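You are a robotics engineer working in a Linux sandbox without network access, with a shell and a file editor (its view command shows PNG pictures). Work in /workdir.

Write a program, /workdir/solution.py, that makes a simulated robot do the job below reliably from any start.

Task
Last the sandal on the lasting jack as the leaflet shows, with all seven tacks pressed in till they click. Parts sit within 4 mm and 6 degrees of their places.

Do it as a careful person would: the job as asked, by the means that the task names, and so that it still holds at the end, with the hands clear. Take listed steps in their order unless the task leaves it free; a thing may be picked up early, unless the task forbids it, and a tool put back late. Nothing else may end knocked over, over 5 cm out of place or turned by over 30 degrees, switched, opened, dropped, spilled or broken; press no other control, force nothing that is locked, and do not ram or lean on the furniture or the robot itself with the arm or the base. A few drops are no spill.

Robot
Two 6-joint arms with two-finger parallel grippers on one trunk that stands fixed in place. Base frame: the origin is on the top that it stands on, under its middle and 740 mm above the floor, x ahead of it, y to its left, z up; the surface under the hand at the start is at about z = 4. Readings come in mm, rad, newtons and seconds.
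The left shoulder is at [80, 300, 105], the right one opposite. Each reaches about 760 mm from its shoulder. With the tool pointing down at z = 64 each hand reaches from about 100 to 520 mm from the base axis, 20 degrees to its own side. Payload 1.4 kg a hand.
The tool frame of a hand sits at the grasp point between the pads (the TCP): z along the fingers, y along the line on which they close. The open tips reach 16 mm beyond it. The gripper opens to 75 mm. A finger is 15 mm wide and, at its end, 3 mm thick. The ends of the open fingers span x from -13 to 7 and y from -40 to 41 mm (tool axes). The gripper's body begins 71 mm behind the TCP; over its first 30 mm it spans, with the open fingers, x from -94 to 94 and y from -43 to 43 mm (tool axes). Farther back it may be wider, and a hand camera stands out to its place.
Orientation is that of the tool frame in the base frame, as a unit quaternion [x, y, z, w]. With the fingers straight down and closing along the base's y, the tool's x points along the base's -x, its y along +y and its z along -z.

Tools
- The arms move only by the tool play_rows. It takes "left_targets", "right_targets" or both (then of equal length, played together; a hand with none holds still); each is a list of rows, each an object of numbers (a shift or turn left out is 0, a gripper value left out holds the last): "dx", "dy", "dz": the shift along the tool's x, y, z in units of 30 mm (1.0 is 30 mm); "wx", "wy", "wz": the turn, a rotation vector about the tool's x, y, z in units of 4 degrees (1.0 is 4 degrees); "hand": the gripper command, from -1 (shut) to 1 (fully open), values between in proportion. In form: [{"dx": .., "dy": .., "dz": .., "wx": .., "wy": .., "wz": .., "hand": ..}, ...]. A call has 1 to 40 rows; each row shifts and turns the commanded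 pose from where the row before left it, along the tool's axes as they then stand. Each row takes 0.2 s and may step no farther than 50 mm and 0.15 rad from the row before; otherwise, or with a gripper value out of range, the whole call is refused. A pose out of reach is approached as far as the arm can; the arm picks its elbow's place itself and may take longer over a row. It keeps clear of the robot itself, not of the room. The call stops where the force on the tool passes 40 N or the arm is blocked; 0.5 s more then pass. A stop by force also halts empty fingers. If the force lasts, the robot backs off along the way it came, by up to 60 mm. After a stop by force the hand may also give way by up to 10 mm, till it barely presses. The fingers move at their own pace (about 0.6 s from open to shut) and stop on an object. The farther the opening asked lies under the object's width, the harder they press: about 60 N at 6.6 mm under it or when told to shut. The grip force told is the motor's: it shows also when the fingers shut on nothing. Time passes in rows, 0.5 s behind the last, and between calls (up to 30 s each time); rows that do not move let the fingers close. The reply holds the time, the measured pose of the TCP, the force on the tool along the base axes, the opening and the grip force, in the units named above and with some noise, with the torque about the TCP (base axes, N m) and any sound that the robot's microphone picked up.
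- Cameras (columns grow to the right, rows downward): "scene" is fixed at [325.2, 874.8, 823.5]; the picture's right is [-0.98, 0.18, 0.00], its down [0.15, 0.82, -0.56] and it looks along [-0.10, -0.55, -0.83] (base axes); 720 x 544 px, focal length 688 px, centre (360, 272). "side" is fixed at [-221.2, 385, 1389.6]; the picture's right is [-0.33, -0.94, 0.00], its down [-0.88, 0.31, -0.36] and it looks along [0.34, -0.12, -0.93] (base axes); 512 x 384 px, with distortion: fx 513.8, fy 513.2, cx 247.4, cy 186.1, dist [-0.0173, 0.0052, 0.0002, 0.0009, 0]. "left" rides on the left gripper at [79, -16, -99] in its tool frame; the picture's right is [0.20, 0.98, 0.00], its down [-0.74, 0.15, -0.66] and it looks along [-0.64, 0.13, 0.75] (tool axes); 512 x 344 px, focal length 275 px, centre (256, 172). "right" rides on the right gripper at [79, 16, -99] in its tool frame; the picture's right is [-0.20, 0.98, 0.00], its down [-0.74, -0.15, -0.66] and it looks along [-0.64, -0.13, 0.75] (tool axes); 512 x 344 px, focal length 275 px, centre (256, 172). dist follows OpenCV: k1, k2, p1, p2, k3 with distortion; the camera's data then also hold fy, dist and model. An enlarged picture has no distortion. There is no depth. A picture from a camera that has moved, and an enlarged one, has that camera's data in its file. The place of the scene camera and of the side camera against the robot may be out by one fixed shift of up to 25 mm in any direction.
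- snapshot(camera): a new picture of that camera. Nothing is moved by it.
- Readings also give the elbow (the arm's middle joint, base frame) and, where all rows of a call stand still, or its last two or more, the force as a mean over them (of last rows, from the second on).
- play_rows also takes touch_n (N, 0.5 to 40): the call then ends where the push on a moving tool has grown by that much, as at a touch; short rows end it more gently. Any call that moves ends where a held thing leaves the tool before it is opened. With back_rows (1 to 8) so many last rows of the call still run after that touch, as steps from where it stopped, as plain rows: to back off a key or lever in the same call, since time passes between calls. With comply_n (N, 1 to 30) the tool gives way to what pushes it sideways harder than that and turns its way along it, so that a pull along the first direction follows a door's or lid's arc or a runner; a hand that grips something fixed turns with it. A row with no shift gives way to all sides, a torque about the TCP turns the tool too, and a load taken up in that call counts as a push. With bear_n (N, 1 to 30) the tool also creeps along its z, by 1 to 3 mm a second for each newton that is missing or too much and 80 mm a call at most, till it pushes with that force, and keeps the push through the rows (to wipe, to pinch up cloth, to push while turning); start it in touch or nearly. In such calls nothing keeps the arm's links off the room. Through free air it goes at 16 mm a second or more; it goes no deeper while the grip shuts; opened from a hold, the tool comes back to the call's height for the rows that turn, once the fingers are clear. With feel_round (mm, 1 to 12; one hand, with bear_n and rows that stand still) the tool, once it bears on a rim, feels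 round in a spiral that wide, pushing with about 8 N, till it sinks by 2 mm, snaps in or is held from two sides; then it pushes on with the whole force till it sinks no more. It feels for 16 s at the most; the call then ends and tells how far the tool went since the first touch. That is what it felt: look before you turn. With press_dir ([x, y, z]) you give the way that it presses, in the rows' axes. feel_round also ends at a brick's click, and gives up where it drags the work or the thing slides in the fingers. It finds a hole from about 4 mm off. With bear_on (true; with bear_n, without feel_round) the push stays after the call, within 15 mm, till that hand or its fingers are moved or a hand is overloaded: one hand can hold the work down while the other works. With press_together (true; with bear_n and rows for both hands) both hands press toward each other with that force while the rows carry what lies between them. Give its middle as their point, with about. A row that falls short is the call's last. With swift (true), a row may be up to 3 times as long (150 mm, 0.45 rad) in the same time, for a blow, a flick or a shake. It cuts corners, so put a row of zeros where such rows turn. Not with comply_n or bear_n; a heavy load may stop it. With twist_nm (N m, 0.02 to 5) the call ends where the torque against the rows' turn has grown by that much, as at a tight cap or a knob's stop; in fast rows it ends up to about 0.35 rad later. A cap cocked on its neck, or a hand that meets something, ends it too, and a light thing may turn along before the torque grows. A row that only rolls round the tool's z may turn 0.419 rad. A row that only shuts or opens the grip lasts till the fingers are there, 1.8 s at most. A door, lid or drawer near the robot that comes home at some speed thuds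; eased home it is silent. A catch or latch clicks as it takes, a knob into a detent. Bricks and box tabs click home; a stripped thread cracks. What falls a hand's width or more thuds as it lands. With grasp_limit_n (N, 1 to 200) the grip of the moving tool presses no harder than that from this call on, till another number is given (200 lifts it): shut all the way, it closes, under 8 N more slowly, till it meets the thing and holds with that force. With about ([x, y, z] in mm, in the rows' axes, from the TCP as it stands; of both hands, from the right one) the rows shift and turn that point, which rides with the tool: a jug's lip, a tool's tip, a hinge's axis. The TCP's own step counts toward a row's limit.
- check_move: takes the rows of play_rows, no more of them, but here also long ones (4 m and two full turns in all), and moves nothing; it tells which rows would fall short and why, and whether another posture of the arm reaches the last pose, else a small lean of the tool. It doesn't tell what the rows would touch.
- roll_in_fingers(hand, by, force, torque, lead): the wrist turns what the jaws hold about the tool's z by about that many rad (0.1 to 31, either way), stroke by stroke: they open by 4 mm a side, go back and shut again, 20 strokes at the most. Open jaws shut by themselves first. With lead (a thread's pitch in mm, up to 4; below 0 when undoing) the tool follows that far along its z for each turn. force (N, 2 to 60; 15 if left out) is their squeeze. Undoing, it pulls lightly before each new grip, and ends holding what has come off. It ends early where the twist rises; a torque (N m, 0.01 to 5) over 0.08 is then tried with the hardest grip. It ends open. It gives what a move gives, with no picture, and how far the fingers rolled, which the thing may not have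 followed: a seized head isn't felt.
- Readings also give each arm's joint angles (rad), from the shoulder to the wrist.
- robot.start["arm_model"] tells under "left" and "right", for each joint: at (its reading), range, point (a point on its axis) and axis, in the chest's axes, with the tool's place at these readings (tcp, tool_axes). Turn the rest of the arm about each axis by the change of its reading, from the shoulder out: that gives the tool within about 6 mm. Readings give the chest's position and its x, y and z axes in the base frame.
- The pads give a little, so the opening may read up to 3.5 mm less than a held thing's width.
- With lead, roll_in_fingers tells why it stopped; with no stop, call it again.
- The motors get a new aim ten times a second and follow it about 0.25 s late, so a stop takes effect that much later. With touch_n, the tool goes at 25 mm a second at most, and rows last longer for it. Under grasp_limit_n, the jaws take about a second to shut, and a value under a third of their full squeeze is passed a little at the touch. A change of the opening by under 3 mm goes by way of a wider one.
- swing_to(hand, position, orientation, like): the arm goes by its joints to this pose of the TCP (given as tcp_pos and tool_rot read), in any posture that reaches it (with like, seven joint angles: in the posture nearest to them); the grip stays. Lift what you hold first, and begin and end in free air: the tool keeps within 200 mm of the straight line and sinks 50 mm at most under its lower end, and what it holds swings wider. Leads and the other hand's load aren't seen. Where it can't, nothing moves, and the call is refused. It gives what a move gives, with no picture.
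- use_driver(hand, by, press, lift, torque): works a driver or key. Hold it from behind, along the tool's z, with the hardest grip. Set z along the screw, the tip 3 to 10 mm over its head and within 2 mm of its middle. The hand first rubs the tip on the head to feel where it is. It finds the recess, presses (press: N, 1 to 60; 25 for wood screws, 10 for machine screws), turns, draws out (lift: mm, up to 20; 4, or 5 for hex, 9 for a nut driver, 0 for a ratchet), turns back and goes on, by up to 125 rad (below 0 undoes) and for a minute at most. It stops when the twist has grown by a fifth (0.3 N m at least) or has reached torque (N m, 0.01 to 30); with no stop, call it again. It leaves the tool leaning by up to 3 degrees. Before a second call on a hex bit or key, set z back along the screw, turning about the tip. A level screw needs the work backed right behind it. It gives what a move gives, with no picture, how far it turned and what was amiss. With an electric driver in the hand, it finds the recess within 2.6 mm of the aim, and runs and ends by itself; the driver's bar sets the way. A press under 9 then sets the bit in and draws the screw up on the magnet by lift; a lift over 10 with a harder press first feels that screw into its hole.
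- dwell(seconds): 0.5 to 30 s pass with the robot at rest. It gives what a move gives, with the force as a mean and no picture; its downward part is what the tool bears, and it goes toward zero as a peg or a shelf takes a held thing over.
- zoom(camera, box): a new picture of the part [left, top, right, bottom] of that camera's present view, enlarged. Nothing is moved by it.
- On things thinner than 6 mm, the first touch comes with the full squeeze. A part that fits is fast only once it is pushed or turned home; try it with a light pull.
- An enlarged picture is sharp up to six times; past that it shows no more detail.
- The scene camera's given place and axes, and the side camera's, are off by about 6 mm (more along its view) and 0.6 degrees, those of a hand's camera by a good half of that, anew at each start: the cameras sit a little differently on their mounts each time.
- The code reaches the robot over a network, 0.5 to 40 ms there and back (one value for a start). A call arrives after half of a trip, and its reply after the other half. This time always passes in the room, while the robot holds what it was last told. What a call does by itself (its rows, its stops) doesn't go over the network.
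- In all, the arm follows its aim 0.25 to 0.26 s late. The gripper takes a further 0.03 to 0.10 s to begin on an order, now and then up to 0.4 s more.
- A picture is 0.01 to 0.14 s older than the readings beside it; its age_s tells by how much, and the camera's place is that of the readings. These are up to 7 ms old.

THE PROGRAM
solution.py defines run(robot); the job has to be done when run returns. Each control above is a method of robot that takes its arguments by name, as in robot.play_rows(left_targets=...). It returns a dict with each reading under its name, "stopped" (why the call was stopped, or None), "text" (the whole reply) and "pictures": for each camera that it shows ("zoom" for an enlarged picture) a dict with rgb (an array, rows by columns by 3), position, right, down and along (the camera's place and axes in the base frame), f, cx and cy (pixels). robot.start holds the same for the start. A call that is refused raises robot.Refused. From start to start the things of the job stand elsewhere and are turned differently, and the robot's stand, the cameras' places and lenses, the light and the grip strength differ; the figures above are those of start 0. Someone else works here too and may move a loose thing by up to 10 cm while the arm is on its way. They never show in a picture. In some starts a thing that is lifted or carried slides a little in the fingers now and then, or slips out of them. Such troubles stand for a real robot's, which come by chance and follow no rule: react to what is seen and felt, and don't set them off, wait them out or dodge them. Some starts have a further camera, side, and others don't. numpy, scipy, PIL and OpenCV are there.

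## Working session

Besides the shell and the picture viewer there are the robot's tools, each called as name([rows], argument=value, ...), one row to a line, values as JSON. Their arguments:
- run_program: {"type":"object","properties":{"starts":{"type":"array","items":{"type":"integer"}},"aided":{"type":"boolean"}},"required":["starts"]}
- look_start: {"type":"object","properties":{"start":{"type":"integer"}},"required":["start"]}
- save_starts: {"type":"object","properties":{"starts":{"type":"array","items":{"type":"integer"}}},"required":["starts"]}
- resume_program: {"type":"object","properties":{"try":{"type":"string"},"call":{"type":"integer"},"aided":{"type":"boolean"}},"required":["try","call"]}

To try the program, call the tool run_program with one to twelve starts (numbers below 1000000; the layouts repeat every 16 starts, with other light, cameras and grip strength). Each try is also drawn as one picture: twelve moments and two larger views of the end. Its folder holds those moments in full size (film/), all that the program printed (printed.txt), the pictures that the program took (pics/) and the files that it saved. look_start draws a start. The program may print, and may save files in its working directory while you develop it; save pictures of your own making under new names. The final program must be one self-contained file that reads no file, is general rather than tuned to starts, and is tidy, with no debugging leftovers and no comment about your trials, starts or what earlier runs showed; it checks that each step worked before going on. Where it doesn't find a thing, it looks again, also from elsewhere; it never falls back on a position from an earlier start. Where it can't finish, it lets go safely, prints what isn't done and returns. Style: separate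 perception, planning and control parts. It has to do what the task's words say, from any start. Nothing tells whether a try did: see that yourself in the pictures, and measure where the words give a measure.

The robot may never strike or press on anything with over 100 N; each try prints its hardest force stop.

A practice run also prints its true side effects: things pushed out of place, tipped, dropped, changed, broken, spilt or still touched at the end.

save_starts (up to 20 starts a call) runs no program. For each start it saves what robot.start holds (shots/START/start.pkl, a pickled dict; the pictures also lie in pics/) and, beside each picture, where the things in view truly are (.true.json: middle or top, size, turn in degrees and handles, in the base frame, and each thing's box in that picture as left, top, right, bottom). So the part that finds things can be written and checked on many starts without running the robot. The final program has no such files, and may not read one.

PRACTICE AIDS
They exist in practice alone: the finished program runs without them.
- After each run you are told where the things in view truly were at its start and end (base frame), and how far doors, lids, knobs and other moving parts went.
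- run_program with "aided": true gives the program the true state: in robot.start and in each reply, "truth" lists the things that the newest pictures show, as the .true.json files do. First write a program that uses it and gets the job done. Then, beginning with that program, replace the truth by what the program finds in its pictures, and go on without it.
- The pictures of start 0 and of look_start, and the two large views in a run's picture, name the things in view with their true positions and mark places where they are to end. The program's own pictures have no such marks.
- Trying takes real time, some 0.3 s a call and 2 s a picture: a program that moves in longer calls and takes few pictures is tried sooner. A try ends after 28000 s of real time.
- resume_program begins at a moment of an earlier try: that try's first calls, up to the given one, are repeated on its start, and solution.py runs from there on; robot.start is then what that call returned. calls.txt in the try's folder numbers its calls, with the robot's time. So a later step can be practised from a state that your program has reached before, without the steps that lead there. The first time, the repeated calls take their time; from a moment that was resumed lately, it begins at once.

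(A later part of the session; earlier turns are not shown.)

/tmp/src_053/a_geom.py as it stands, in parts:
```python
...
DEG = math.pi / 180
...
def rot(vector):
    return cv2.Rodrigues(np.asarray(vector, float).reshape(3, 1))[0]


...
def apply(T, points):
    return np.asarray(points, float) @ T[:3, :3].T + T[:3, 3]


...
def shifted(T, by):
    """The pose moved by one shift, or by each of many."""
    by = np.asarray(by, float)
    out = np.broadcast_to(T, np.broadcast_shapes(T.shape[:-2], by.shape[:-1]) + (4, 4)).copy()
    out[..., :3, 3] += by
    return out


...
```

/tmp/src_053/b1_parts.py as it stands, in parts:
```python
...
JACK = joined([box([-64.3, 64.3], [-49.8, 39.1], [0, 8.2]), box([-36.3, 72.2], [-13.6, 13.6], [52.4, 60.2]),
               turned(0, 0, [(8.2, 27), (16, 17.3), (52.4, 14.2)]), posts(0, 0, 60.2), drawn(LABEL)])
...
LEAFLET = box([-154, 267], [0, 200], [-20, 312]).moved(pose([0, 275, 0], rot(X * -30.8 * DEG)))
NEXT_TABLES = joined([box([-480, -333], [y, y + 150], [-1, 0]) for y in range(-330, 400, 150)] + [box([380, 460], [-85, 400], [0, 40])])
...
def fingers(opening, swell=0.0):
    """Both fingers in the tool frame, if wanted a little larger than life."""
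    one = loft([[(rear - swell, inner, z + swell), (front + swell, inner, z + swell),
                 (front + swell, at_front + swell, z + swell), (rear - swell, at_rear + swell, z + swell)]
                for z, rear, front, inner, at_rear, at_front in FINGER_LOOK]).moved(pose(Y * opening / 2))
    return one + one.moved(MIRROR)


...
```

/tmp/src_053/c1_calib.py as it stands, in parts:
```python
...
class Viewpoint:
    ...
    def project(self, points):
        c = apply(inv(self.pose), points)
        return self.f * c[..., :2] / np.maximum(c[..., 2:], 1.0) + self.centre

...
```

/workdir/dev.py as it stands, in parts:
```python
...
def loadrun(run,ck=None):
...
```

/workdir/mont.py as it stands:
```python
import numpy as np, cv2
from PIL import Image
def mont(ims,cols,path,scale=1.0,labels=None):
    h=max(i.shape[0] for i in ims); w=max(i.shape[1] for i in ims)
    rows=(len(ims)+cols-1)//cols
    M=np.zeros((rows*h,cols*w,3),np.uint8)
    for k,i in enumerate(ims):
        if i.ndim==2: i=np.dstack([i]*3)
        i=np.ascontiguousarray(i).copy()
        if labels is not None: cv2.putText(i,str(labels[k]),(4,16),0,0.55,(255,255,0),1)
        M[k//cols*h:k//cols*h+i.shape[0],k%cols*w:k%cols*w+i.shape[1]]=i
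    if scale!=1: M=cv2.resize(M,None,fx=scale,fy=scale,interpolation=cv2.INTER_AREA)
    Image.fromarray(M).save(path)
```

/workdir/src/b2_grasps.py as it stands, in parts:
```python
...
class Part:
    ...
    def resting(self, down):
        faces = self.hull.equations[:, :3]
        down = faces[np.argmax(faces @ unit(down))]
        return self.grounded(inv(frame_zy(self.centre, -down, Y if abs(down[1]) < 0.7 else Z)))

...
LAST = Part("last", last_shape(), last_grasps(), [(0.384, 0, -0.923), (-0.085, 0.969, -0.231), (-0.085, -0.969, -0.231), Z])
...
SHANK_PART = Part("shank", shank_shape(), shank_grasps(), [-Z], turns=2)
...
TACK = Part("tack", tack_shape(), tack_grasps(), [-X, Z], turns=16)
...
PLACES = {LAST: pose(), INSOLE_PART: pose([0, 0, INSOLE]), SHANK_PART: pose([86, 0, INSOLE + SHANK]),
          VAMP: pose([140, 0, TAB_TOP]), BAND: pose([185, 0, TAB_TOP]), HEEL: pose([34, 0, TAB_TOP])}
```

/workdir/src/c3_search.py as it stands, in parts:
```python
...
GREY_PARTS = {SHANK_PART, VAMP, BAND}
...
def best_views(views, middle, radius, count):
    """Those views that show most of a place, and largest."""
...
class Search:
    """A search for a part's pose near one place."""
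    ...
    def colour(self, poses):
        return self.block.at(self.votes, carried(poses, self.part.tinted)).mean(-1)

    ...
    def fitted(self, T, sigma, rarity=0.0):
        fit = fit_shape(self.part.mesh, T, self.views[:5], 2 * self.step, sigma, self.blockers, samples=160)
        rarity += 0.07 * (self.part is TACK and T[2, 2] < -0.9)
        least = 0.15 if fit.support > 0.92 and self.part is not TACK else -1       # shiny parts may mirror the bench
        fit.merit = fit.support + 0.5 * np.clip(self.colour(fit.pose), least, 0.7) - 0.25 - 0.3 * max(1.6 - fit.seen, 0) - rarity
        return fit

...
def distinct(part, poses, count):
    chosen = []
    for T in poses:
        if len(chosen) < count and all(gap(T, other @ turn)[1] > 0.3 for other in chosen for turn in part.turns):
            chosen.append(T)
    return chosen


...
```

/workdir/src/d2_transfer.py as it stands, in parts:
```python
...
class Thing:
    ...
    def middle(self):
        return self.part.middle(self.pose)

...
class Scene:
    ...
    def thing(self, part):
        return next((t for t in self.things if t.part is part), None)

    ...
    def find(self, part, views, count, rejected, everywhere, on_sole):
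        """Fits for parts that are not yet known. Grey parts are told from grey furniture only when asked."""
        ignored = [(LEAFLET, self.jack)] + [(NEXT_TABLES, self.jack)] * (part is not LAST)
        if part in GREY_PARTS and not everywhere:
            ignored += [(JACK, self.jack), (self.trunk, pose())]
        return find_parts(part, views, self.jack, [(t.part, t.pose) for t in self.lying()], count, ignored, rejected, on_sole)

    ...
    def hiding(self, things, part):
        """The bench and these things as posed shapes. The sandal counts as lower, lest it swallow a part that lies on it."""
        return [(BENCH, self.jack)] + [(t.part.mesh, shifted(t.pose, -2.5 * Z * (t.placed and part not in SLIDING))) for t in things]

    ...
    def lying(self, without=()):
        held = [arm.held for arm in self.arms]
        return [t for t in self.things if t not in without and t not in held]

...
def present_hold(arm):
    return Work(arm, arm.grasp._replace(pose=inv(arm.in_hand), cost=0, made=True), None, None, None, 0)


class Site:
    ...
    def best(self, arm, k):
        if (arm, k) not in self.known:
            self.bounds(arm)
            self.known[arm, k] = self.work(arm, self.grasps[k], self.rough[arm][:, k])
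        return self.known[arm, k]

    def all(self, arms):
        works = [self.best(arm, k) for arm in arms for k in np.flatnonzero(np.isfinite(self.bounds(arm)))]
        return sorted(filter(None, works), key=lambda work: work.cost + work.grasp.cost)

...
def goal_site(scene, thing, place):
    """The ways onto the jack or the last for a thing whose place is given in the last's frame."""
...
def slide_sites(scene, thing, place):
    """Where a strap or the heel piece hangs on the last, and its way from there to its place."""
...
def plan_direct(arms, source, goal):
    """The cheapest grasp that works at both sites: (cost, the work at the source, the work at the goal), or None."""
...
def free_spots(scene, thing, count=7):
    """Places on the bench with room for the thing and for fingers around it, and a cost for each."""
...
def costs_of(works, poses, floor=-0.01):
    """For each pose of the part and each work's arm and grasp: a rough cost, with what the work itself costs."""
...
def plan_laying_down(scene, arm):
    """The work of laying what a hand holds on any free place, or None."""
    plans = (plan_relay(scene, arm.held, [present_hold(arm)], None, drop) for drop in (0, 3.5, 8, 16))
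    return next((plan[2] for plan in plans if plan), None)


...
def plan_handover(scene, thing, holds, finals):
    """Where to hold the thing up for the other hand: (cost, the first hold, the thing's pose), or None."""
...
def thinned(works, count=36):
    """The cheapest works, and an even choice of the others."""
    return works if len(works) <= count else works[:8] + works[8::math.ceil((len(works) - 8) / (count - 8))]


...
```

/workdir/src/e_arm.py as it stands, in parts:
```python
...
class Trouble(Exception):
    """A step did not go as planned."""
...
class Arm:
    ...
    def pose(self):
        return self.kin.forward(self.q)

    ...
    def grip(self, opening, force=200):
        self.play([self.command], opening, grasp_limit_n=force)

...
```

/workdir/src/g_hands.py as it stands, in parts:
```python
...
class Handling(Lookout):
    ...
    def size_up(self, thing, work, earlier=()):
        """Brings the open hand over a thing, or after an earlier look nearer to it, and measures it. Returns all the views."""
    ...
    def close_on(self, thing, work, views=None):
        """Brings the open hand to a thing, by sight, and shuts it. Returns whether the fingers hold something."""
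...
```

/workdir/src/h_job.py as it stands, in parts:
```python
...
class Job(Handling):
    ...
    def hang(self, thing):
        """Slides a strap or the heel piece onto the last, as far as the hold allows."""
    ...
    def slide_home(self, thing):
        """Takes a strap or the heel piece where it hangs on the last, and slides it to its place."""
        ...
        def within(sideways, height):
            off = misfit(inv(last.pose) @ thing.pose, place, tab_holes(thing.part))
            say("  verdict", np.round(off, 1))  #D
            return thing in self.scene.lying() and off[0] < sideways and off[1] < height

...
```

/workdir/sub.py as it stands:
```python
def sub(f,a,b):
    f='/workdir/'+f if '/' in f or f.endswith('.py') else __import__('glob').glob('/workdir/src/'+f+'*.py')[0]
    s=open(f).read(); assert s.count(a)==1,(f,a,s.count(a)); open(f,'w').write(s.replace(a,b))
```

View /tmp/a.png

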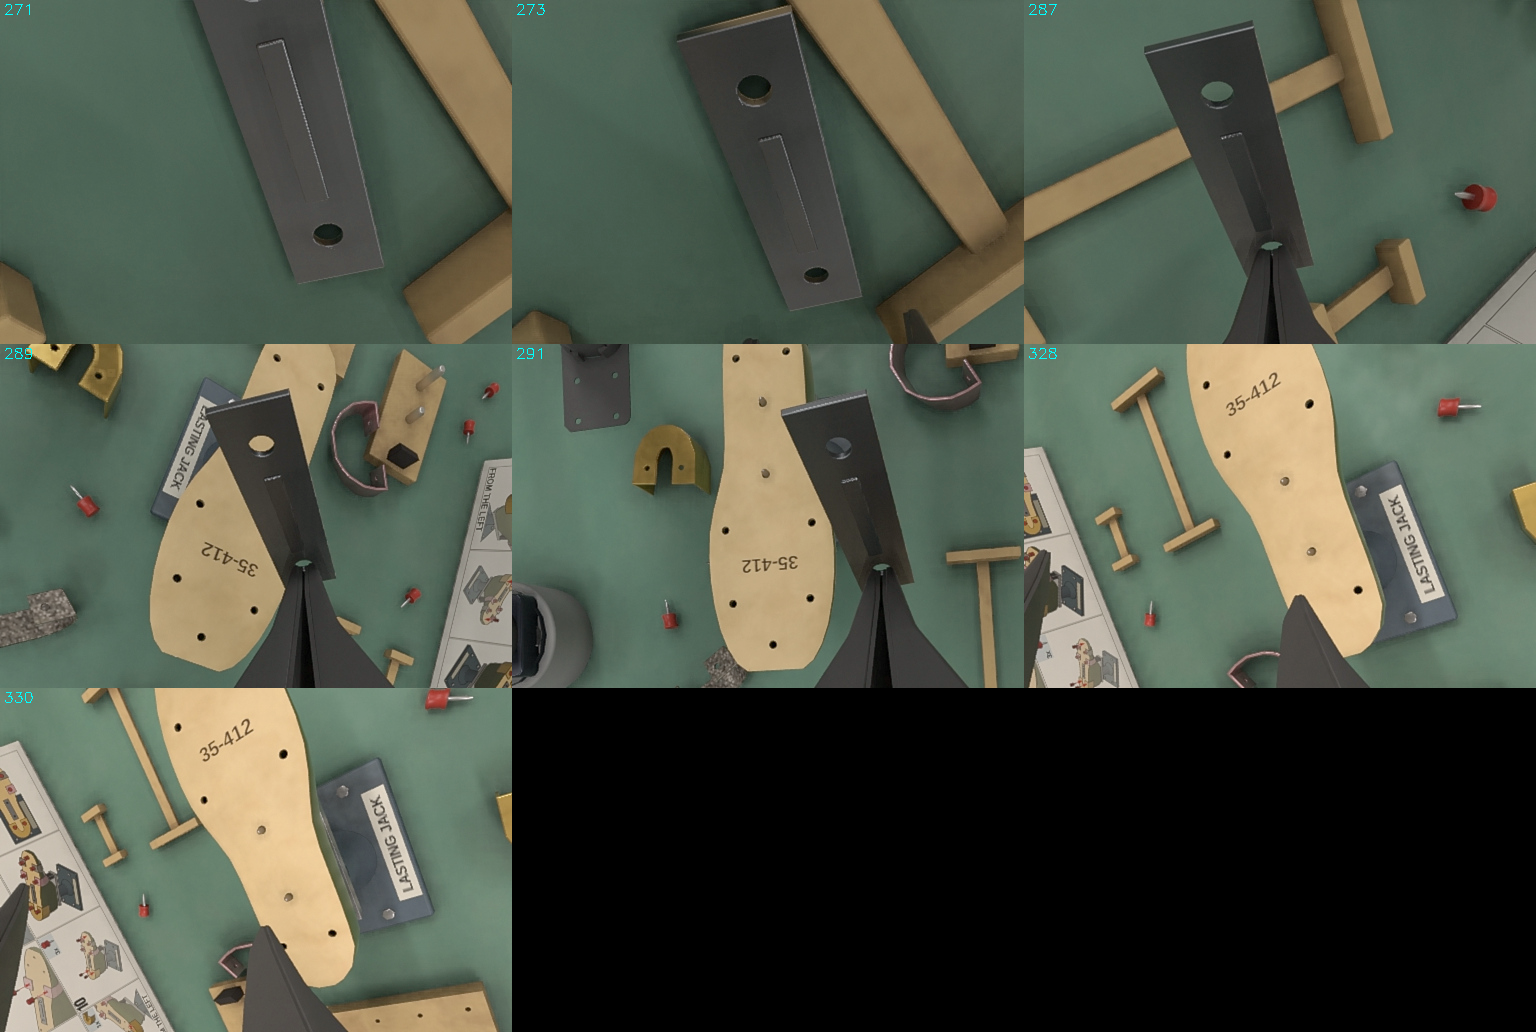

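```bash
cd /workdir && cat > /tmp/t1.py <<'E'
from dev import *
import dev
dev.say=lambda *a,**k: print(*a)
job,V=loadrun('055_start100','0811')
sc=job.scene
place=np.array([232,10,138.])
V=[v for v in V if 757<v.call<=811]
vs=best_views(V,place,32,7); print(len(V),[(v.call,round(v.f)) for v in vs])
ims=[]
for v in vs[:6]:
    p=v.project(place).astype(int); im=np.pad((255*(v.rgb/255.)**0.8).astype(np.uint8),((200,200),(200,200),(0,0)))[p[1]+100:p[1]+300,p[0]+75:p[0]+325]
    ims.append(cv2.putText(cv2.resize(im,None,fx=2,fy=2),str(v.call),(3,14),0,0.5,(0,255,255),1))
o=np.vstack([np.hstack(ims[:3]),np.hstack(ims[3:6])]); cv2.imwrite('/tmp/a.png',o[...,::-1])
last=sc.thing(LAST).pose; print(last[:3,3], apply(inv(last),place))
for f in sc.find(SHANK_PART,[v for v in V if v.call<=778],1,[],False,True): print(f.merit,f.support,SHANK_PART.middle(f.pose))
E
python - < /tmp/t1.py
```

```text
24 [(778, 441), (759, 454), (800, 446), (761, 456), (802, 476), (776, 433)]
[262.96 186.06 141.09] [176.29 -29.71  -2.05]
  found shank [238.  16. 138.] [239.  17. 138.] 0.73 0.58
  found shank [208.  -8. 138.] [223.   2. 136.] 0.66 0.53
0.5828879499947807 0.7270209144054356 [239.23  16.62 138.12]
```

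View /tmp/a.png

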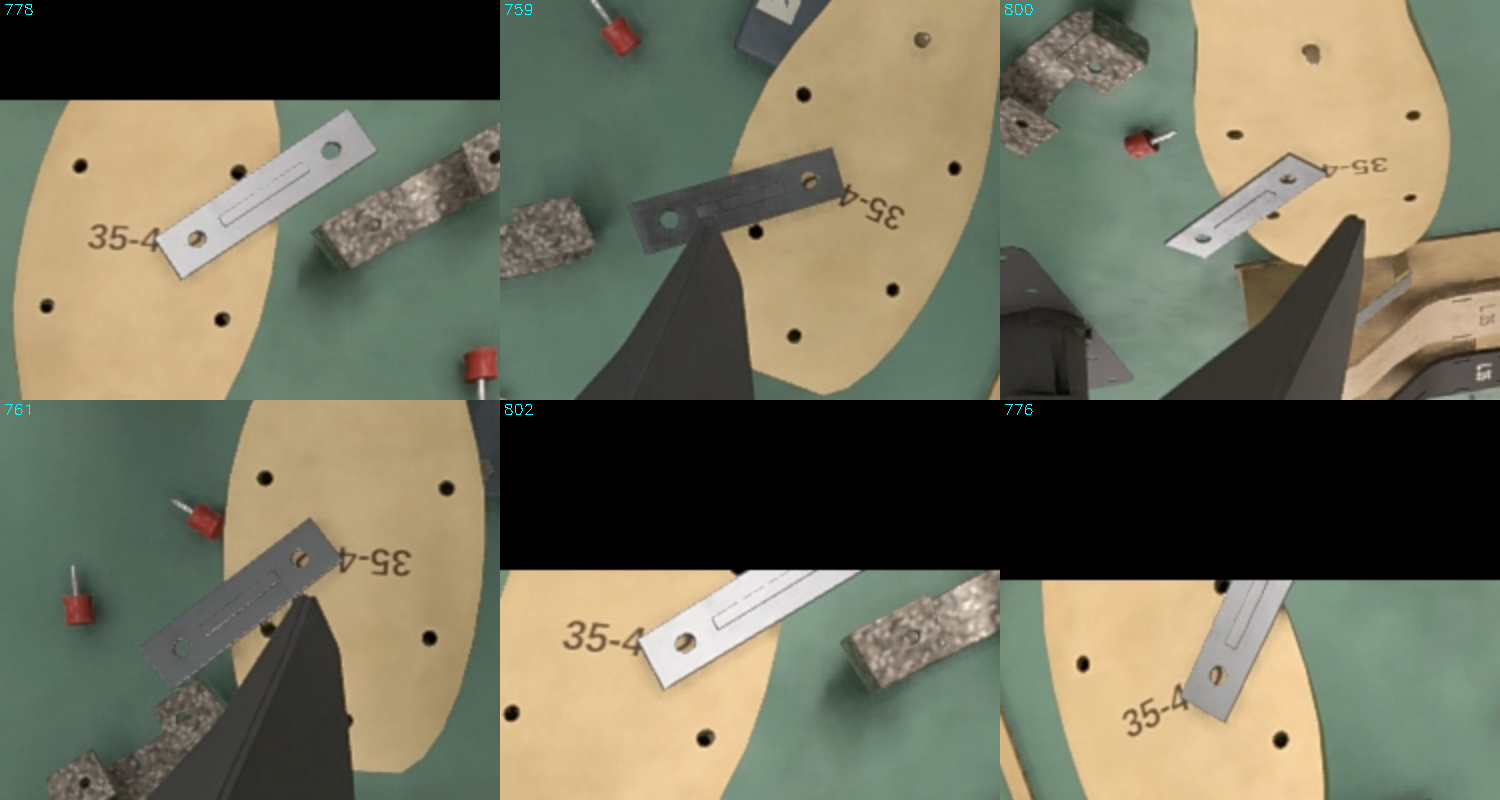

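```bash
cd /workdir && cat > /tmp/t1.py <<'E'
from dev import *
import dev
dev.say=lambda *a,**k: None
job,V=loadrun('055_start100','0811')
sc=job.scene
V=[v for v in V if 757<v.call<=778]
part=SHANK_PART
known=[(t.part,t.pose) for t in sc.lying()]
blockers=[(JACK,sc.jack)]+[(o.mesh,T) for o,T in known if o is LAST]
alike=[(o.mesh,T) for o,T in known if o is part or {o,part}<=GREY_PARTS]
ign=[(LEAFLET,sc.jack),(NEXT_TABLES,sc.jack),(JACK,sc.jack),(sc.trunk,pose())]
s=Search(part,np.array([238,16,138.]),V,ign+alike,blockers)
T=pose([229,9,139],rot(Z*-140*DEG))
print([v.call for v in s.views])
for d in (-10,-5,0,5,10):
    T2=T@pose(X*d); f=s.fitted(T2,(10,10,3,.02,.02,.3)); print(d,s.colour(T2).round(2),part.middle(f.pose),round(f.support,2),round(f.merit,2),round(f.seen,2))
R=s.resting(); print([part.middle(t).round().tolist() for t in R[:8]])
print([part.middle(t).round().tolist() for t in distinct(part,R,6)])
s=Search(part,np.array([238,16,138.]),V,[(LEAFLET,sc.jack)],sc.hiding([t for t in sc.lying() if t.part is not TACK],part))
f=s.best(); print(part.middle(f.pose),f.support,f.merit)
E
python - < /tmp/t1.py
```

```text
[778, 759, 761, 776]
-10 0.31 [236.77  14.33 137.95] 0.7 0.56 1.39
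-5 0.37 [234.52  13.03 139.13] 0.69 0.5 1.16
0 0.38 [230.14   9.11 138.52] 0.91 0.86 2.6
5 0.25 [225.49   5.06 138.45] 0.69 0.58 1.73
10 0.18 [221.13   1.3  138.07] 0.69 0.54 2.82
[[232.0, 11.0, 135.0], [232.0, 9.0, 131.0], [231.0, 9.0, 135.0], [234.0, 11.0, 141.0], [236.0, 5.0, 138.0], [228.0, 5.0, 135.0], [223.0, 0.0, 138.0], [247.0, 12.0, 131.0]]
[[232.0, 11.0, 135.0], [231.0, 9.0, 135.0], [228.0, 5.0, 135.0], [247.0, 12.0, 131.0], [239.0, 9.0, 1.0], [241.0, 16.0, 1.0]]
[230.19   9.03 138.18] 0.8933472963349761 0.7980743297116697
```

```bash
cd /workdir && grep -c "no hand can slide" runs/05*/log.txt | grep -v ":0"; grep -h "TROUBLE" runs/05[2-5]_*/log.txt | sed 's/.*TROUBLE //' | sed 's/left/X/;s/right/X/g;s/row [0-9]*/row/' | cut -c1-70 | sort | uniq -c | sort -rn | head -50
```

```text
runs/055_start96/log.txt:7
     30 the X arm finds no free route
     25 the tack is not where it was
     13 no hold on the tack suits its place
     12 there is no room to lay the vamp strap down
     10 no shank is to be seen
      9 BUG Traceback (most recent call last):
      7 the vamp strap is not where it was
      7 the X arm was stopped: stopped in row (X hand): the held thing X the t
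      7 no hand can slide the heel piece home
      7 no hand can get at the tack
      6 the X hand is held up
      5 the X arm may not go so near the robot
      5 no hand can get at the insole
      4 there is no room to lay the last down
      4 the shank is not held as it should be
      4 the last is not where it was
      4 the last is not held as it should be
      3 the insole is not held as it should be
      3 no hand can get at the heel piece
      2 the tack is not held as it should be
      2 the tack is lost
      2 the shank is not where it was
      2 the heel piece is not where it was
      2 the X arm has fallen short
      1 the vamp strap is not held as it should be
      1 the toe band is not where it was
      1 the place for the tack is not where it was
      1 the insole is not where it was
      1 the X arm was stopped: stopped in row (left hand): the held thing left
      1 the X arm was stopped: stopped in row (X hand): the force on the tool 
      1 no vamp strap is to be seen
      1 no hand can get at the shank
```

```bash
cd /workdir && ./seg 055_start101 60 116 "blind\|found\|CHECK\|THING\|settle" | cut -c1-170 | head -64; echo; ./seg 055_start106 222 322 "blind\|found\|CHECK\|THING\|audit\|inspected" | cut -c1-150 | head -80
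```

```text
 61| examined vamp strap [81 -172 32] [84 -151 22] 0.82 0.76
 61| STEP last None 0
 61| SET ASIDE tack
 61| PICK tack left width 11.9 open 35.9 cost 3.39+2.01 [-0.01 -0 -1]
 63| refit tack 0 0 [0 0 0] [0 0 -0] [-0 -0 0]
 67| examined tack [239 -95 6] [239 -95 3] 0.87 0.9
 67| TROUBLE the tack is not where it was
 67| STEP last None 0
 67| SET ASIDE tack
 67| PICK tack left width 2.6 open 26.6 cost 3.34+3.02 [0.01 -0 -1]
 69| refit tack 0 0 [0 0 0] [-0 0 -0] [0 -0 0]
 73| examined tack [239 -95 3] [240 -97 3] 0.9 0.9
 73| TROUBLE the tack is not where it was
 73| STEP last None 0
 73| SET ASIDE tack
 73| PICK tack left width 11.9 open 35.9 cost 3.40+3.51 [0.01 0.01 -1]
 75| refit tack 0 0 [0 0 0] [0 0 0] [0 -0 0]
 79| examined tack [240 -97 3] [240 -95 4] 0.83 0.83
 79| TROUBLE the tack is not where it was
 79| STEP last None 0
 79| STEP last None 0
 79| PICK last left width 55.9 open 67.9 cost 1.33+2.64 [-0.06 -0.43 -0.9]
 81| refit last 0.97 0.61 [3 -0.7 -1] [-1.2 1.3 5] [0.3 1.7 0.1]
 83| refit last 0.96 1.13 [0.3 -0 -0.6] [-0.2 1.3 0] [-0.6 0 -0.2]
 88| shut last 39.7 52.7 for 55.9 [6.5 -8.7 -9.4] [1.4 0.8 0.2]
 96| examined last [344 -20 29] [355 -18 27] 0.96 1.0
 96| TROUBLE the last is not held as it should be
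 96| STEP last None 1
 96| PICK last right width 47.8 open 71.8 cost 0.00+2.62 [0.26 -0.12 -0.96]
 98| refit last 0.96 0.56 [-0.2 -0.3 0.8] [0.2 -1.6 -0.3] [-0.2 -0.3 0.5]
 100| refit last 0.93 1.08 [-0.3 -0.3 0.1] [0.4 0 0.1] [0 -0 -0]
 103| shut last 44.2 56.8 for 47.8 [0.9 -0.2 -0.2] [0.6 -0.1 -0.3]
 105| in hand last 0.69 0.4 [9 -12.6 -5.9] [10.7 8.3 13.7]
 105| SET ASIDE last
 105| TROUBLE there is no room to lay the last down
 106| in hand last 0.8 0.42 [-1 -1.1 0.3] [0.8 -0 -1.3]
 106| STEP last None 2
 106| SET ASIDE last
 106| TROUBLE there is no room to lay the last down
 107| in hand last 0.82 0.43 [0 1.4 -0.4] [-0.7 -0 -0.6]
 107| STEP last None 3
 107| SET ASIDE last
 107| TROUBLE there is no room to lay the last down
 108| in hand last 0.78 0.41 [-0.4 -0.3 0.1] [0.2 -0 -0.1]
 108| STEP last None 4
 108| SET ASIDE last
 108| TROUBLE there is no room to lay the last down
 109| in hand last 0.82 0.45 [-0.8 3.9 -1] [-1.6 -0 -4.4]
 109| STEP last None 5
 109| HAND OVER last [220.09 71.67 228.12]
 111| in hand last 0.72 0.51 [-3.2 9.5 -2.3] [-4.8 -0.3 -4.8]
 113| refit last 0.32 0.73 [-3.1 5.3 -1.5] [-5.6 4.3 2.5] [-3.9 1 -0.4]
 113| TROUBLE the last is not where it was
 114| in hand last 0.86 0.56 [-1.5 2.6 0.4] [-0.1 0.5 -3.4]
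 114| STEP last None 6
 114| HAND OVER last [226.92 120.18 307.38]

 223| refit shank 0.91 2 [-0.2 0.1 0.4] [-0 -0.2 0.4] [0 -0.1 -0]
 224| settle [0.5 0.7 0.3 0.1 0 -0]
 225| settle [-0.5 0.6 1.4 0.2 0.1 -0.4]
 226| settle [0.2 -0.1 0.9 0 0.1 0]
 227| touch 4 4.2 [3.5 -0.4 1.7]
 228| touch 6 6.2 [0.8 -0.6 0.6]
 229| shut shank 0 26 for 16 [3.3 0.7 6] [0.1 0.3 -0.1]
 236| examined shank [420 -240 16] [414 -245 17] 0.94 0.88
 236| TROUBLE the shank is not held as it should be
 240| STEP insole None 1
 240| SET ASIDE shank
 240| PICK shank right width 16 open 40 cost 0.07+0.12 [0.21 0.36 -0.91]
 242| refit shank 0.9 1 [-0.2 1.9 -1.1] [1.6 1.1 -1.1] [0.1 -0.5 0]
 244| refit shank 0.89 2 [-0.2 0.6 -0] [0.4 0.5 -0] [0.1 0 0]
 245| settle [0.7 -0.1 0.8 -0.1 -0.1 -0.1]
 246| settle [0.2 0.2 0.7 -0 0.1 -0.1]
 247| touch 4 5 [0.4 0 0.5]
 248| touch 6 6.4 [0.1 0.2 0.4]
 249| shut shank 0 26.3 for 16 [3.9 -0.1 5.9] [0.1 -0 -0.3]
 256| examined shank [414 -243 16] [400 -245 15] 0.95 0.91
 256| TROUBLE the shank is not held as it should be
 260| STEP insole None 2
 260| SET ASIDE shank
 260| PICK shank right width 16 open 40 cost 0.21+0.00 [-0 -0 -1]
 262| refit shank 0.98 0.97 [1.4 -0.7 -1.3] [-0.4 1.5 -1.3] [-0.2 0.8 -0]
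 264| refit shank 0.94 1.98 [-0.4 0.8 0.6] [-0.4 -0.8 0.6] [-0.2 0 0.1]
 265| settle [-0.2 0.1 -0.2 0.1 0 0]
 266| touch 4 3.1 [0.1 -0.3 0.7]
 267| touch 6 6.9 [0.4 0 0.3]
 268| shut shank 2.9 26.3 for 16 [0.2 -0.2 6.1] [0.4 0.4 0.4]
 275| examined shank [401 -245 15] [393 -243 16] 0.96 0.94
 275| TROUBLE the shank is not held as it should be
 279| STEP insole None 3
 279| PICK insole right width 53.3 open 75 cost 0.00+0.29 [0.03 0.5 -0.87]
 281| refit insole 0.92 0.08 [6.5 -4.8 -0.3] [7 28.2 -0.7] [-0.9 -0 -11.1]
 283| refit insole 0.9 0.25 [-0.5 1 0] [-0.9 -1.2 -0.4] [-1.3 -0.2 0.3]
 284| settle [-0.1 1 0.6 0.1 0 0.1]
 285| settle [-0.2 0.2 0.1 -0.2 0 -0]
 286| shut insole 53.2 24.5 for 53.3 [-1.2 -0.6 -2.4] [0.1 -0.8 -0.2]
 288| in hand insole 0.83 0.2 [1.3 0.2 0.4] [-0.8 0.2 0.2]
 289| watch 12 1 [[-0.3, -0.9, 0.1], [-0.3, -0.3, 0.9]] own 1.5
 294| measured 3 0.92 1.19 | 0.81 1.54 w0.65 base [-3 -0.4 0.2] [-0.2 0.8 -0.3] held [-0.1 0.1 0.3] [0.2 -0.4 -0.2] [1, 1.3, -0.4]
 294| measured 3 0.92 1.20 | 0.88 1.55 w0.83 base [-2.7 -0.1 0.1] [-0.1 0.8 0.3] held [-0.3 0.1 0.4] [0.4 -0.4 -0.2] [1.6, 1.2, -0]
 295| settle [1.2 1.1 -0.3 0 0 0]
 296| settle [-0.7 0.4 -0.1 0 0 0]
 297| settle [0.1 -0.4 -0 -0 -0.1 0]
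 299| measured 5 0.93 1.61 | 0.84 2.19 w0.80 base [-0.3 0.8 0.3] [-0.2 0 0] held [0 -0 -0.1] [-0.1 -0.1 0.1] [2.5, 0.9, -0.7]
 299| lined up [[-0.1, -0.8, -0.1], [-0.1, -0.8, -0.2]]
 299| settle [0.8 -0 0.1 -0.1 -0.1 0]
 300| settle [-1.3 -1.9 -0.4 -0.1 0.1 -0.3]
 301| settle [0.1 0.8 -0.1 0.2 -0.1 -0]
 302| settle [0.5 -0.1 -0.1 0 -0.2 -0]
 304| measured 5 0.93 1.62 | 0.84 2.17 w0.81 base [-0.2 0 -0.1] [0 0 0.1] held [-0.1 -0 0.1] [0 -0 -0] [2.6, 1.2, -0.9]
 304| lined up [[-0, -0.5, 0.4], [-0, -0.5, 0.5]]
 305| short [[-0.1, -1, -0.9], [-0.1, -0.9, -0.7]] [-0.3 -0.3 0.1] [1.7 1.1 0.6]
 307| measured 5 0.92 1.59 | 0.82 0.62 w0.82 base [0.1 0 -0.3] [-0.1 0 -0.1] held [-0 0 -0] [0 -0.2 -0] [2.7, 1, -1.4]
 307| threaded [[-0.2, -1.1, -0.5], [-0.2, -0.9, -0.4]]
 312| verdict (1.29, 0.11) (2.00, 0.78)
 312| STEP shank None 0
 313| PICK shank right width 16 open 40 cost 0.03+0.42 [0.29 0.3 -0.91]
 315| refit shank 0.05 1 [0.8 3.8 1.4] [3.2 2.2 1.5] [-0.1 -0.1 2.2]
 319| examined shank [393 -243 16] [428 -184 50] 1 0.32
 319| TROUBLE the shank is not where it was
```

```bash
cd /workdir && python - <<'E'
from sub import sub
sub('g_', """        arm.grip(work.opening)
        arm.trail = [plan_retreat""", """        arm.grip(work.opening)
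        if arm.opening < 1.5:       # the fingertips are in a hole of the thing, and would carry it off while they try to spread
            arm.grip(0)
        arm.trail = [plan_retreat""")
sub('f_', """        raise Trouble(f"no {needed.name} is to be seen")""", """        self.views = []
        raise Unseen(f"no {needed.name} is to be seen")""")
sub('e_', '''class Stopped(Trouble):''', '''class Unseen(Trouble):
    """A search of the whole bench has found nothing."""


class Stopped(Trouble):''')
sub('h_', "                setbacks.append(trouble)\n", "                setbacks += [trouble] * (3 if isinstance(trouble, Unseen) else 1)\n")
sub('d2_', """        for thing in self.things:
            if thing.placed:
                thing.pose = change @ thing.pose""", """        for thing in self.lying():
            if thing.placed or thing.lowest > 70:
                thing.pose = change @ thing.pose""")
sub('h_', '''    def slide_home(self, thing):
        """Takes a strap or the heel piece where it hangs on the last, and slides it to its place."""
        place = PLACES[thing.part]
        plan = plan_direct(self.arms, *slide_sites(self.scene, thing, place))
        if plan is None:
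            raise Trouble(f"no hand can slide the {thing.part.name} home")
        _, take, work = plan
''', '''    def slide_home(self, thing, take, work):
        """Takes a strap or the heel piece where it hangs on the last, and slides it to its place."""
        place = PLACES[thing.part]
''')
sub('h_', '''        elif not within(tolerance - 0.5, 2.5):
            self.slide_home(thing)
''', '''        elif not within(tolerance - 0.5, 2.5):
            if plan := plan_direct(self.arms, *slide_sites(self.scene, thing, place)):
                self.slide_home(thing, *plan[1:])
            elif within(2.5, 2.5):
                tolerance = 2.5
            elif self.tries[thing.part, None] % 2:
                self.hang(thing)
            else:
                raise Trouble(f"no hand can slide the {thing.part.name} home")
''')
E
ls runs/055_start101/ck | head -14 | tr '\n' ' '; cat > /tmp/t1.py <<'E'
from dev import *
import dev
dev.say=lambda *a,**k: None
job,V=loadrun('055_start101','0106')
sc=job.scene
arm=[a for a in sc.arms if a.held][0]; th=arm.held
print(arm.name, (inv(arm.in_hand)).round(2))
goal=goal_site(sc,th,pose())
finals=thinned(goal.all(sc.arms)); hold=[present_hold(arm)]
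for k in range(8):
    t=time.time(); h=plan_handover(sc,th,hold,finals); print(bool(h), round(time.time()-t,1))
print(len(LAST.rests),[r[2,:].round(2).tolist() for r in LAST.rests])
for rest in LAST.rests:
    print([np.isfinite(costs_of(hold,np.array([pose([330,y,0],rot(Z*a*20*DEG))@rest for a in range(18) for y in (-250,-100,200)]),-0.01-d)).sum() for d in (0,3.5,8,16)])
print(free_spots(sc,th))
E
python - < /tmp/t1.py
```

```text
0061.pkl 0067.pkl 0073.pkl 0079.pkl 0096.pkl 0105.pkl 0106.pkl 0107.pkl 0108.pkl 0113.pkl 0128.pkl 0150.pkl 0162.pkl 0212.pkl right [[  0.99   0.12  -0.03 133.73]
 [  0.06  -0.21   0.98   4.31]
 [  0.11  -0.97  -0.22 -21.98]
 [  0.     0.     0.     1.  ]]
False 0.2
False 0.1
False 0.1
False 0.1
False 0.1
False 0.1
False 0.1
False 0.1
4 [[-0.4, 0.0, 0.92, 101.5], [0.08, -0.97, 0.24, 27.08], [0.08, 0.97, 0.24, 27.08], [-0.0, -0.0, -1.0, 8.8]]
[np.int64(0), np.int64(0), np.int64(0), np.int64(11)]
[np.int64(24), np.int64(24), np.int64(24), np.int64(24)]
[np.int64(0), np.int64(0), np.int64(0), np.int64(0)]
[np.int64(0), np.int64(0), np.int64(0), np.int64(0)]
[(array([377.96,  21.3 ,   0.  ]), np.float64(0.8456259812460886)), (array([113.03, -34.44,   0.  ]), np.float64(0.9969901139988294)), (array([486.53,  55.56,   0.  ]), np.float64(1.1902773439628012)), (array([513.23, 223.15,   0.  ]), np.float64(1.2138411261551938))]
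```

```bash
cd /workdir && python - <<'E'
from sub import sub
sub('d2_', """    rests = [([rest, rest], 0) for rest in (part.rests[:1] if part in (LAST, TACK) else part.rests[:3])]    # as let go, and as settled
""", """    kinds = 1 if part is TACK or part is LAST and finals else 3
    rests = [([rest, rest], 3 * (part is LAST and k > 0)) for k, rest in enumerate(part.rests[:kinds])]     # as let go, and as settled
""")
E
cat > /tmp/t1.py <<'E'
from dev import *
import dev
dev.say=lambda *a,**k: None
job,V=loadrun('055_start101','0106')
sc=job.scene
arm=[a for a in sc.arms if a.held][0]; th=arm.held
t=time.time(); w=plan_laying_down(sc,arm); print(w and w.way[-1].round(2), time.time()-t)
E
python - < /tmp/t1.py; ./seg 055_start106 850 1024 "blind\|found\|CHECK\|THING\|audit\|inspected\|measured\|lined\|watch\|pressed\|short" | cut -c1-150 | sed -n '1,14p;40,100p' | head -90
```

```text
[[ -0.94  -0.     0.33 230.6 ]
 [ -0.32  -0.25  -0.91 -27.76]
 [  0.08  -0.97   0.24  27.08]
 [  0.     0.     0.     1.  ]] 0.8267850875854492
 850| refit tack 0.85 0.73 [2.1 0.6 -1.2] [-1.2 -2.1 -0.4] [-3.8 -0.1 -0.5]
 850| PICK tack left width 26 open 50 cost 0.77+4.91 [0.04 0 -1]
 852| refit tack 0.61 0.47 [-2.1 -0.2 1.1] [0.2 2.3 0.2] [3.3 1.8 0.3]
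 852| PICK tack left width 11.9 open 23.9 cost 0.89+5.54 [0.03 -0.43 -0.9]
 854| refit tack 0.87 0.71 [1.9 0.5 -0.8] [-0.8 -1.8 -0.4] [-3.8 -0.2 -0.6]
 854| PICK tack left width 26 open 50 cost 0.79+4.91 [0.04 -0 -1]
 856| refit tack 0.61 0.45 [-2 -0.3 0.7] [-0.1 2.1 0.2] [3.7 1.5 0.3]
 856| PICK tack left width 11.9 open 23.9 cost 0.82+4.30 [0.03 -0.34 -0.94]
 858| refit tack 0.86 0.75 [2.2 -0 -1.1] [-1.1 -2.1 0.2] [-3.9 -0.4 -0.7]
 858| PICK tack left width 26 open 50 cost 0.76+4.91 [0.04 0 -1]
 860| refit tack 0.62 0.46 [-2.2 -0 0.9] [-0 2.3 -0] [3.5 2 0.2]
 860| PICK tack left width 11.9 open 23.9 cost 0.92+5.54 [0.04 -0.43 -0.9]
 862| refit tack 0.87 0.71 [1.9 -1.2 -0.1] [-0.1 -1.7 1.3] [-4.3 -0.6 -0.6]
 866| examined tack [458 161 6] [459 162 6] 0.88 0.77
 904| settle [0.1 0.1 0.1 -0.2 0.2 -0.1]
 907| settle [-0.8 -0.6 0 0 0.1 0]
 908| settle [-0.1 -0.1 0.1 0.1 -0.1 0.1]
 911| TEXT ['heard: snap']
 916| verdict [0.7 -0.2 0.2] True
 916| STEP heel piece (210, 0) 0
 916| tack costs [None]
 917| PICK tack left width 26 open 50 cost 0.69+4.91 [0.06 0.02 -1]
 919| refit tack 0.58 0.49 [-2.9 0.4 1.8] [0.7 3.3 -0.4] [4.5 2.2 0.1]
 919| PICK tack left width 11.9 open 23.9 cost 0.82+4.30 [0.05 -0.33 -0.94]
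 921| refit tack 0.86 0.74 [2.3 -0.1 -2.3] [-2.3 -2.1 0.4] [-4.4 0.1 -0.6]
 921| PICK tack left width 26 open 50 cost 0.68+4.91 [0.06 0.01 -1]
 923| refit tack 0.6 0.44 [-2.7 -0.6 2.2] [1.1 3.3 0.6] [3.9 1.9 0.1]
 923| PICK tack left width 11.9 open 23.9 cost 0.91+3.85 [0.06 -0.56 -0.83]
 925| refit tack 0.87 0.67 [2.6 1.1 -2.2] [-2.3 -2.6 -0.9] [-4.3 -0.2 -0.4]
 925| PICK tack left width 26 open 50 cost 0.68+4.91 [0.06 0.01 -1]
 927| refit tack 0.63 0.45 [-2.2 -0.9 2.1] [1.2 2.7 0.9] [3.6 1.6 0.3]
 927| PICK tack left width 11.9 open 23.9 cost 0.85+4.30 [0.05 -0.34 -0.94]
 929| refit tack 0.85 0.75 [2.6 0.7 -1.9] [-2 -2.6 -0.5] [-3.8 -0.1 -0.7]
 929| PICK tack left width 26 open 50 cost 0.62+4.91 [0.06 0.01 -1]
 931| refit tack 0.63 0.45 [-2.1 -1 0.2] [-0.6 2 0.9] [2.7 2.3 0.4]
 931| PICK tack left width 11.9 open 23.9 cost 1.09+5.41 [0.02 -0.01 -1]
 933| refit tack 0.55 0.76 [1.3 -0.1 -0.5] [-0.6 -1.3 0.1] [3.2 -0.5 -0.2]
 935| refit tack 0.79 1.52 [0.5 0.5 0.6] [0.6 -0.5 -0.4] [-6.8 -0.4 -1.2]
 936| settle [0.8 2.2 -7.3 -0 0.2 -0.1]
 937| settle [0.9 1.8 -7.2 0.1 0.2 0.2]
 938| TROUBLE the left hand is held up
 943| STEP heel piece (210, 0) 1
 943| tack costs [None]
 943| PICK tack left width 26 open 50 cost 0.67+4.91 [0.06 0 -1]
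 945| refit tack 0.56 0.35 [-2.6 -0.7 0.1] [-0.8 2.4 0.7] [3.1 1.4 0.2]
 945| PICK tack left width 11.9 open 23.9 cost 0.95+5.90 [0.04 -0.34 -0.94]
 947| refit tack 0.83 0.75 [2.8 0.3 -0.7] [-0.8 -2.7 -0.1] [-3.1 -0.3 -0.8]
 947| PICK tack left width 26 open 50 cost 0.63+4.91 [0.06 0.01 -1]
 949| refit tack 0.6 0.45 [-2.2 0.4 1.4] [0.5 2.5 -0.5] [3.4 1.9 0.2]
 949| PICK tack left width 11.9 open 23.9 cost 1.13+5.41 [0.02 -0 -1]
 951| refit tack 0.61 0.77 [1.5 -0.7 -1.4] [-1.4 -1.5 0.8] [0.2 -0.2 0]
 953| refit tack 0.8 1.56 [0.9 0.4 0.3] [0.3 -0.9 -0.3] [-4.5 -0.2 -1.2]
 954| settle [0.6 -0 -7.6 -0 0.3 -0.4]
 955| settle [1 0.6 -7.2 -0 0.3 -0.2]
 956| TROUBLE the left hand is held up
 961| STEP heel piece (210, 0) 2
 961| tack costs [None]
 961| PICK tack left width 26 open 50 cost 0.61+4.91 [0.06 0 -1]
 963| refit tack 0.59 0.46 [-2.4 1.3 1] [0.1 2.6 -1.3] [4 1.9 0.1]
 963| PICK tack left width 11.9 open 23.9 cost 0.80+4.30 [0.05 -0.34 -0.94]
 965| refit tack 0.87 0.75 [2.4 -1.3 -2] [-2.1 -2.2 1.5] [-3.5 -0.5 -0.6]
 965| PICK tack left width 26 open 50 cost 0.62+4.91 [0.07 0.01 -1]
 967| refit tack 0.61 0.45 [-2.7 0.2 2.3] [1.2 3.3 -0.3] [2.6 2 0.2]
 967| PICK tack left width 11.9 open 23.9 cost 0.87+4.30 [0.05 -0.35 -0.94]
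 969| refit tack 0.84 0.75 [2.5 -0.3 -1.8] [-1.8 -2.4 0.4] [-3.8 -0.4 -0.7]
 969| PICK tack left width 26 open 50 cost 0.59+4.91 [0.07 0 -1]
 971| refit tack 0.6 0.44 [-1.8 0.6 -0] [-0.6 1.7 -0.6] [2.7 2.3 0.2]
 973| refit tack 0.65 0.74 [0 -1.8 -0.4] [-0.4 -0.1 1.8] [0.2 -0.4 0.1]
 974| settle [0 0.9 1.3 0 -0 -0]
 975| settle [0.3 0.1 0.8 -0.1 -0 0]
 976| shut tack 25.2 25.2 for 26 [1.5 -0.1 -0.4] [-0.4 -0.1 -0.3]
 978| in hand tack 0.75 0.81 [0.5 1.3 -0.3] [-2.3 -0.5 6.7]
 978| LAY tack [469.66 33.44 5.93]
 981| touch 5.5 5.4 [-1.1 0.7 1.1]
 982| touch 7.5 5.6 [2.5 -1.2 4.2]
```

```bash
cd /workdir && python - <<'E'
from sub import sub
sub('g_', '''    def size_up(self, thing, work, earlier=()):
        """Brings the open hand over a thing, or after an earlier look nearer to it, and measures it. Returns all the views."""
        arm, (back, reach) = work.arm, (16, 3) if earlier else (45, 8)
        before = thing.pose = thing.pose if earlier else work.way[-1]
        tool = shifted(thing.pose @ work.grasp.pose, -back * work.direction)
        if earlier:
''', '''    def size_up(self, thing, work, earlier=(), nearer=False):
        """Brings the open hand over a thing, or from there nearer to it, and measures it. Returns the earlier views and the new one."""
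        arm, (back, reach) = work.arm, (16, 3) if nearer else (45, 8)
        before = thing.pose = thing.pose if nearer else work.way[-1]
        tool = shifted(thing.pose @ work.grasp.pose, -back * work.direction)
        if nearer:
''')
sub('g_', "self.size_up(thing, work, views or self.size_up(thing, work))", "self.size_up(thing, work, views or self.size_up(thing, work), nearer=True)")
sub('g_', """            waiting.append(other)
        for _ in range(14):
""", """            waiting.append(other)
        views = []
        for _ in range(14):
""")
sub('g_', "                views = self.size_up(thing, work)\n", "                views = self.size_up(thing, work, views[-2:])\n")
sub('g_', '''        arm = work.arm
        if self.close_on(thing, work, views):
''', '''        """Grips a thing and lifts it. The grasp counts as missed till the thing is seen in the fingers."""
        arm = work.arm
        thing.missed.append(work.grasp.pose)
        if self.close_on(thing, work, views):
''')
sub('g_', '''thing.part.corners))], 4):
                return
            if thing.part is TACK and arm.opening''', '''thing.part.corners))], 4):
                thing.missed.pop()
                return
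            if thing.part is TACK and arm.opening''')
sub('g_', """        if arm.held:
            thing.missed.append(work.grasp.pose)
""", """        if arm.held:
""")
E
sed -n '/def take/,/def let_go/p' src/g_hands.py | grep -n "" | sed -n '1,70p' | grep -v "#D" | sed -n '1,24p;38,62p'
```

```text
1:    def take(self, thing, goal, waiting=()):
2:        """Takes a thing up, after what hinders that. It is planned anew if the robot or a close look speaks against it."""
3:        waiting = [*waiting, thing]
4:        while other := hindrance(self.scene, thing, waiting):
5:            self.set_aside(other, waiting)
6:            waiting.append(other)
7:        views = []
8:        for _ in range(14):
9:            work = (len(thing.missed) < 4 or thing.lowest > 40) and plan_pick(self.scene, thing, goal)
10:            if not work:
11:                break
12:            arm, tool = work.arm, work.way[-1] @ work.grasp.pose
13:            self.make_way(arm)
14:            if arm.may_reach(tool, work.opening):
16:                views = self.size_up(thing, work, views[-2:])
17:                as_planned = np.less(gap(tool, thing.pose @ work.grasp.pose), (2.5, 0.06)).all()
18:                if as_planned or pick_site(self.scene, thing).work(arm, work.grasp):
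19:                    return self.pick(thing, work, views)
20:        self.seek_again(thing)
21:        if thing in self.scene.things and thing.lowest < 40:
22:            self.rake(thing)
23:        raise Trouble(f"no hand can get at the {thing.part.name}")
24:
25:    def rake(self, thing):
40:        self.seek_again(thing)
41:
42:    def pick(self, thing, work, views):
43:        """Grips a thing and lifts it. The grasp counts as missed till the thing is seen in the fingers."""
44:        arm = work.arm
45:        thing.missed.append(work.grasp.pose)
46:        if self.close_on(thing, work, views):
47:            start = arm.pose
48:            arm.move([shifted(start, T[:3, 3] - work.way[-1][:3, 3]) for T in work.way[-2::-1]], 10)
49:            arm.trail = []
50:            if self.feel_in_hand(arm, [arm.look(apply(thing.pose, thing.part.corners))], 4):
51:                thing.missed.pop()
52:                return
53:            if thing.part is TACK and arm.opening > 1.5:
54:                self.set_aside(thing)
55:            else:
56:                arm.move([shifted(start, 2 * Z)], 10, free=False)
57:        if arm.held:
58:            self.let_go(arm, work)
59:            self.seek_again(thing)
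60:        raise Trouble(f"the {thing.part.name} is not held as it should be")
61:
62:    def let_go(self, arm, work):
```

```bash
cd /workdir && python - <<'E'
from sub import sub
sub('g_', "int(np.linalg.norm(thing.middle - thing.part.middle(before)) < 8)", "int(not nearer and np.linalg.norm(thing.middle - thing.part.middle(before)) < 8)")
E
sed -n '/^def fit_shapes/,$p' src/c2_fit.py
```

```text
def fit_shapes(bodies, views, reach, blockers=(), samples=260, own_hand=False, offsets=None):
    """Moves shapes by up to about reach (mm) till their edges lie on those of the pictures.

    The result holds for the arm as it stood in the last view; at the other stands, the arms may have been a little off.
    If offsets are given (a pose for each stand), the fit starts from them and brings them up to date.
    """
    poses, own, datum = [body.pose for body in bodies], 6 * len(bodies), views[-1].hand
    pivot = pose(apply(bodies[0].frame(views[-1]) @ poses[0], bodies[0].centre))
    holders = [body.holder for body in bodies if body.holder]
    hands = {hand.stand: hand for view in views[::-1] for hand in [view.hand] + [view.hand_of(name) for name in holders]}
    stands, slips = list(hands), np.zeros((len(hands), 6))
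    looseness = [min(0.5 + gap(hand.tool, datum.tool)[0] / 200, 1) if hand.name == datum.name else 1.9 if offsets is None else 4
                 for hand in hands.values()]
    stiffness = 1 / np.outer([1e-3] + looseness[1:], [0.6] * 3 + [0.12 * DEG] * 3).ravel() ** 2
    for k, stand in enumerate(stands):
        if k and stand in (offsets or ()):
            offset = inv(pivot) @ offsets[stand] @ pivot
            slips[k] = np.r_[offset[:3, 3], rotvec(offset)]

    def slipped(n, view):
        """The stands that bear on where a view shows a body, each with its sign."""
        holding = [(stands.index(view.hand_of(bodies[n].holder).stand), 1)] if bodies[n].holder else []
        return [(stands.index(view.stand), -1)] + holding

    def placed(n, view):
        return pivot @ twist(sum(sign * slips[k] for k, sign in slipped(n, view))) @ inv(pivot) @ bodies[n].frame(view) @ poses[n]

    floor, fits = 2.5 / max(body.scale(view) for body in bodies for view in views), [Fit(T) for T in poses]
    for level in np.geomspace(max(reach, floor), floor, int(math.log(max(reach / floor, 1)) / 0.6) + 2):
        found = []
        for n, body, view in [(n, body, view) for n, body in enumerate(bodies) for view in views if view not in body.stale]:
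            others = [(other.mesh, placed(m, view)) for m, other in enumerate(bodies) if not other.holder and view not in other.stale]
            spacing = max(2.5, min(np.ptp(body.mesh.points, axis=0).max() * body.scale(view), 500) * 5 / samples)
            outline = Outline(body.mesh, placed(n, view), view, list(blockers) + others, spacing, own_hand, 0 if body.holder else level)
            if len(outline.points) > 3:
                pixels = max(level * body.scale(view), 2.5)
                found.append((n, view, outline, pixels) + outline.profiles(view, pixels * 1.3))
        for narrow in (0.55, 0.42, 0.32):
            H, pull = np.diag(np.r_[np.zeros(own), stiffness]), np.r_[np.zeros(own), stiffness * slips.ravel()]
            tallies = [[] for _ in bodies]
            for n, view, outline, pixels, where, strength in found:
                T = placed(n, view)
                c = apply(inv(view.pose) @ T, outline.points)
                flat = c[:, :2] / c[:, 2:]
                moved = ((view.f * flat + view.centre - outline.pixels) * outline.normals).sum(1)
                miss, weight, best = pull_to_edges(where, strength, moved, narrow * pixels)
                push = view.f / c[:, 2:] * np.c_[outline.normals, -(outline.normals * flat).sum(1)] @ view.pose[:3, :3].T
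                J = np.zeros((len(c), len(H)))
                J[:, 6 * n:6 * n + 6] = np.c_[push @ T[:3, :3], np.cross(outline.points, push @ T[:3, :3])]
                for k, sign in slipped(n, view):
                    J[:, own + 6 * k:own + 6 * k + 6] += sign * np.c_[push, np.cross(apply(inv(pivot) @ T, outline.points), push)]
                weighted = J.T * weight / (narrow * pixels * 1.5) ** 2
                H, pull = H + weighted @ J, pull + weighted @ miss
                tallies[n].append((np.minimum(best * 2, 1).sum(), len(c), len(c) / outline.possible))
            for n, body in enumerate(bodies):
                stray, J = body.strays(poses[n])
                H[6 * n:6 * n + 6, 6 * n:6 * n + 6] += J.T @ J
                pull[6 * n:6 * n + 6] += J.T @ stray
            steps = -np.linalg.solve(H, pull).reshape(-1, 6)
            poses, slips = [T @ twist(step) for T, step in zip(poses, steps)], slips + steps[len(bodies):]
            fits = [Fit.summed(T, tally) for T, tally in zip(poses, tallies)]
    if offsets is not None:
        offsets.update({stand: pivot @ twist(slip) @ inv(pivot) for stand, slip in zip(stands, slips)})
    for n, fit in enumerate(fits):  #D
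        fit.slips = {s: v.round(1)[:3].tolist() for s, v in zip(stands, slips)}  #D
        fit.drawn = {view: placed(n, view) for view in views}  #D
    return fits


def fit_shape(mesh, T, views, reach, sigma, blockers=(), holder=None, **options):
    return fit_shapes([Body(mesh, T, sigma, holder)], views, reach, blockers, **options)[0]
```

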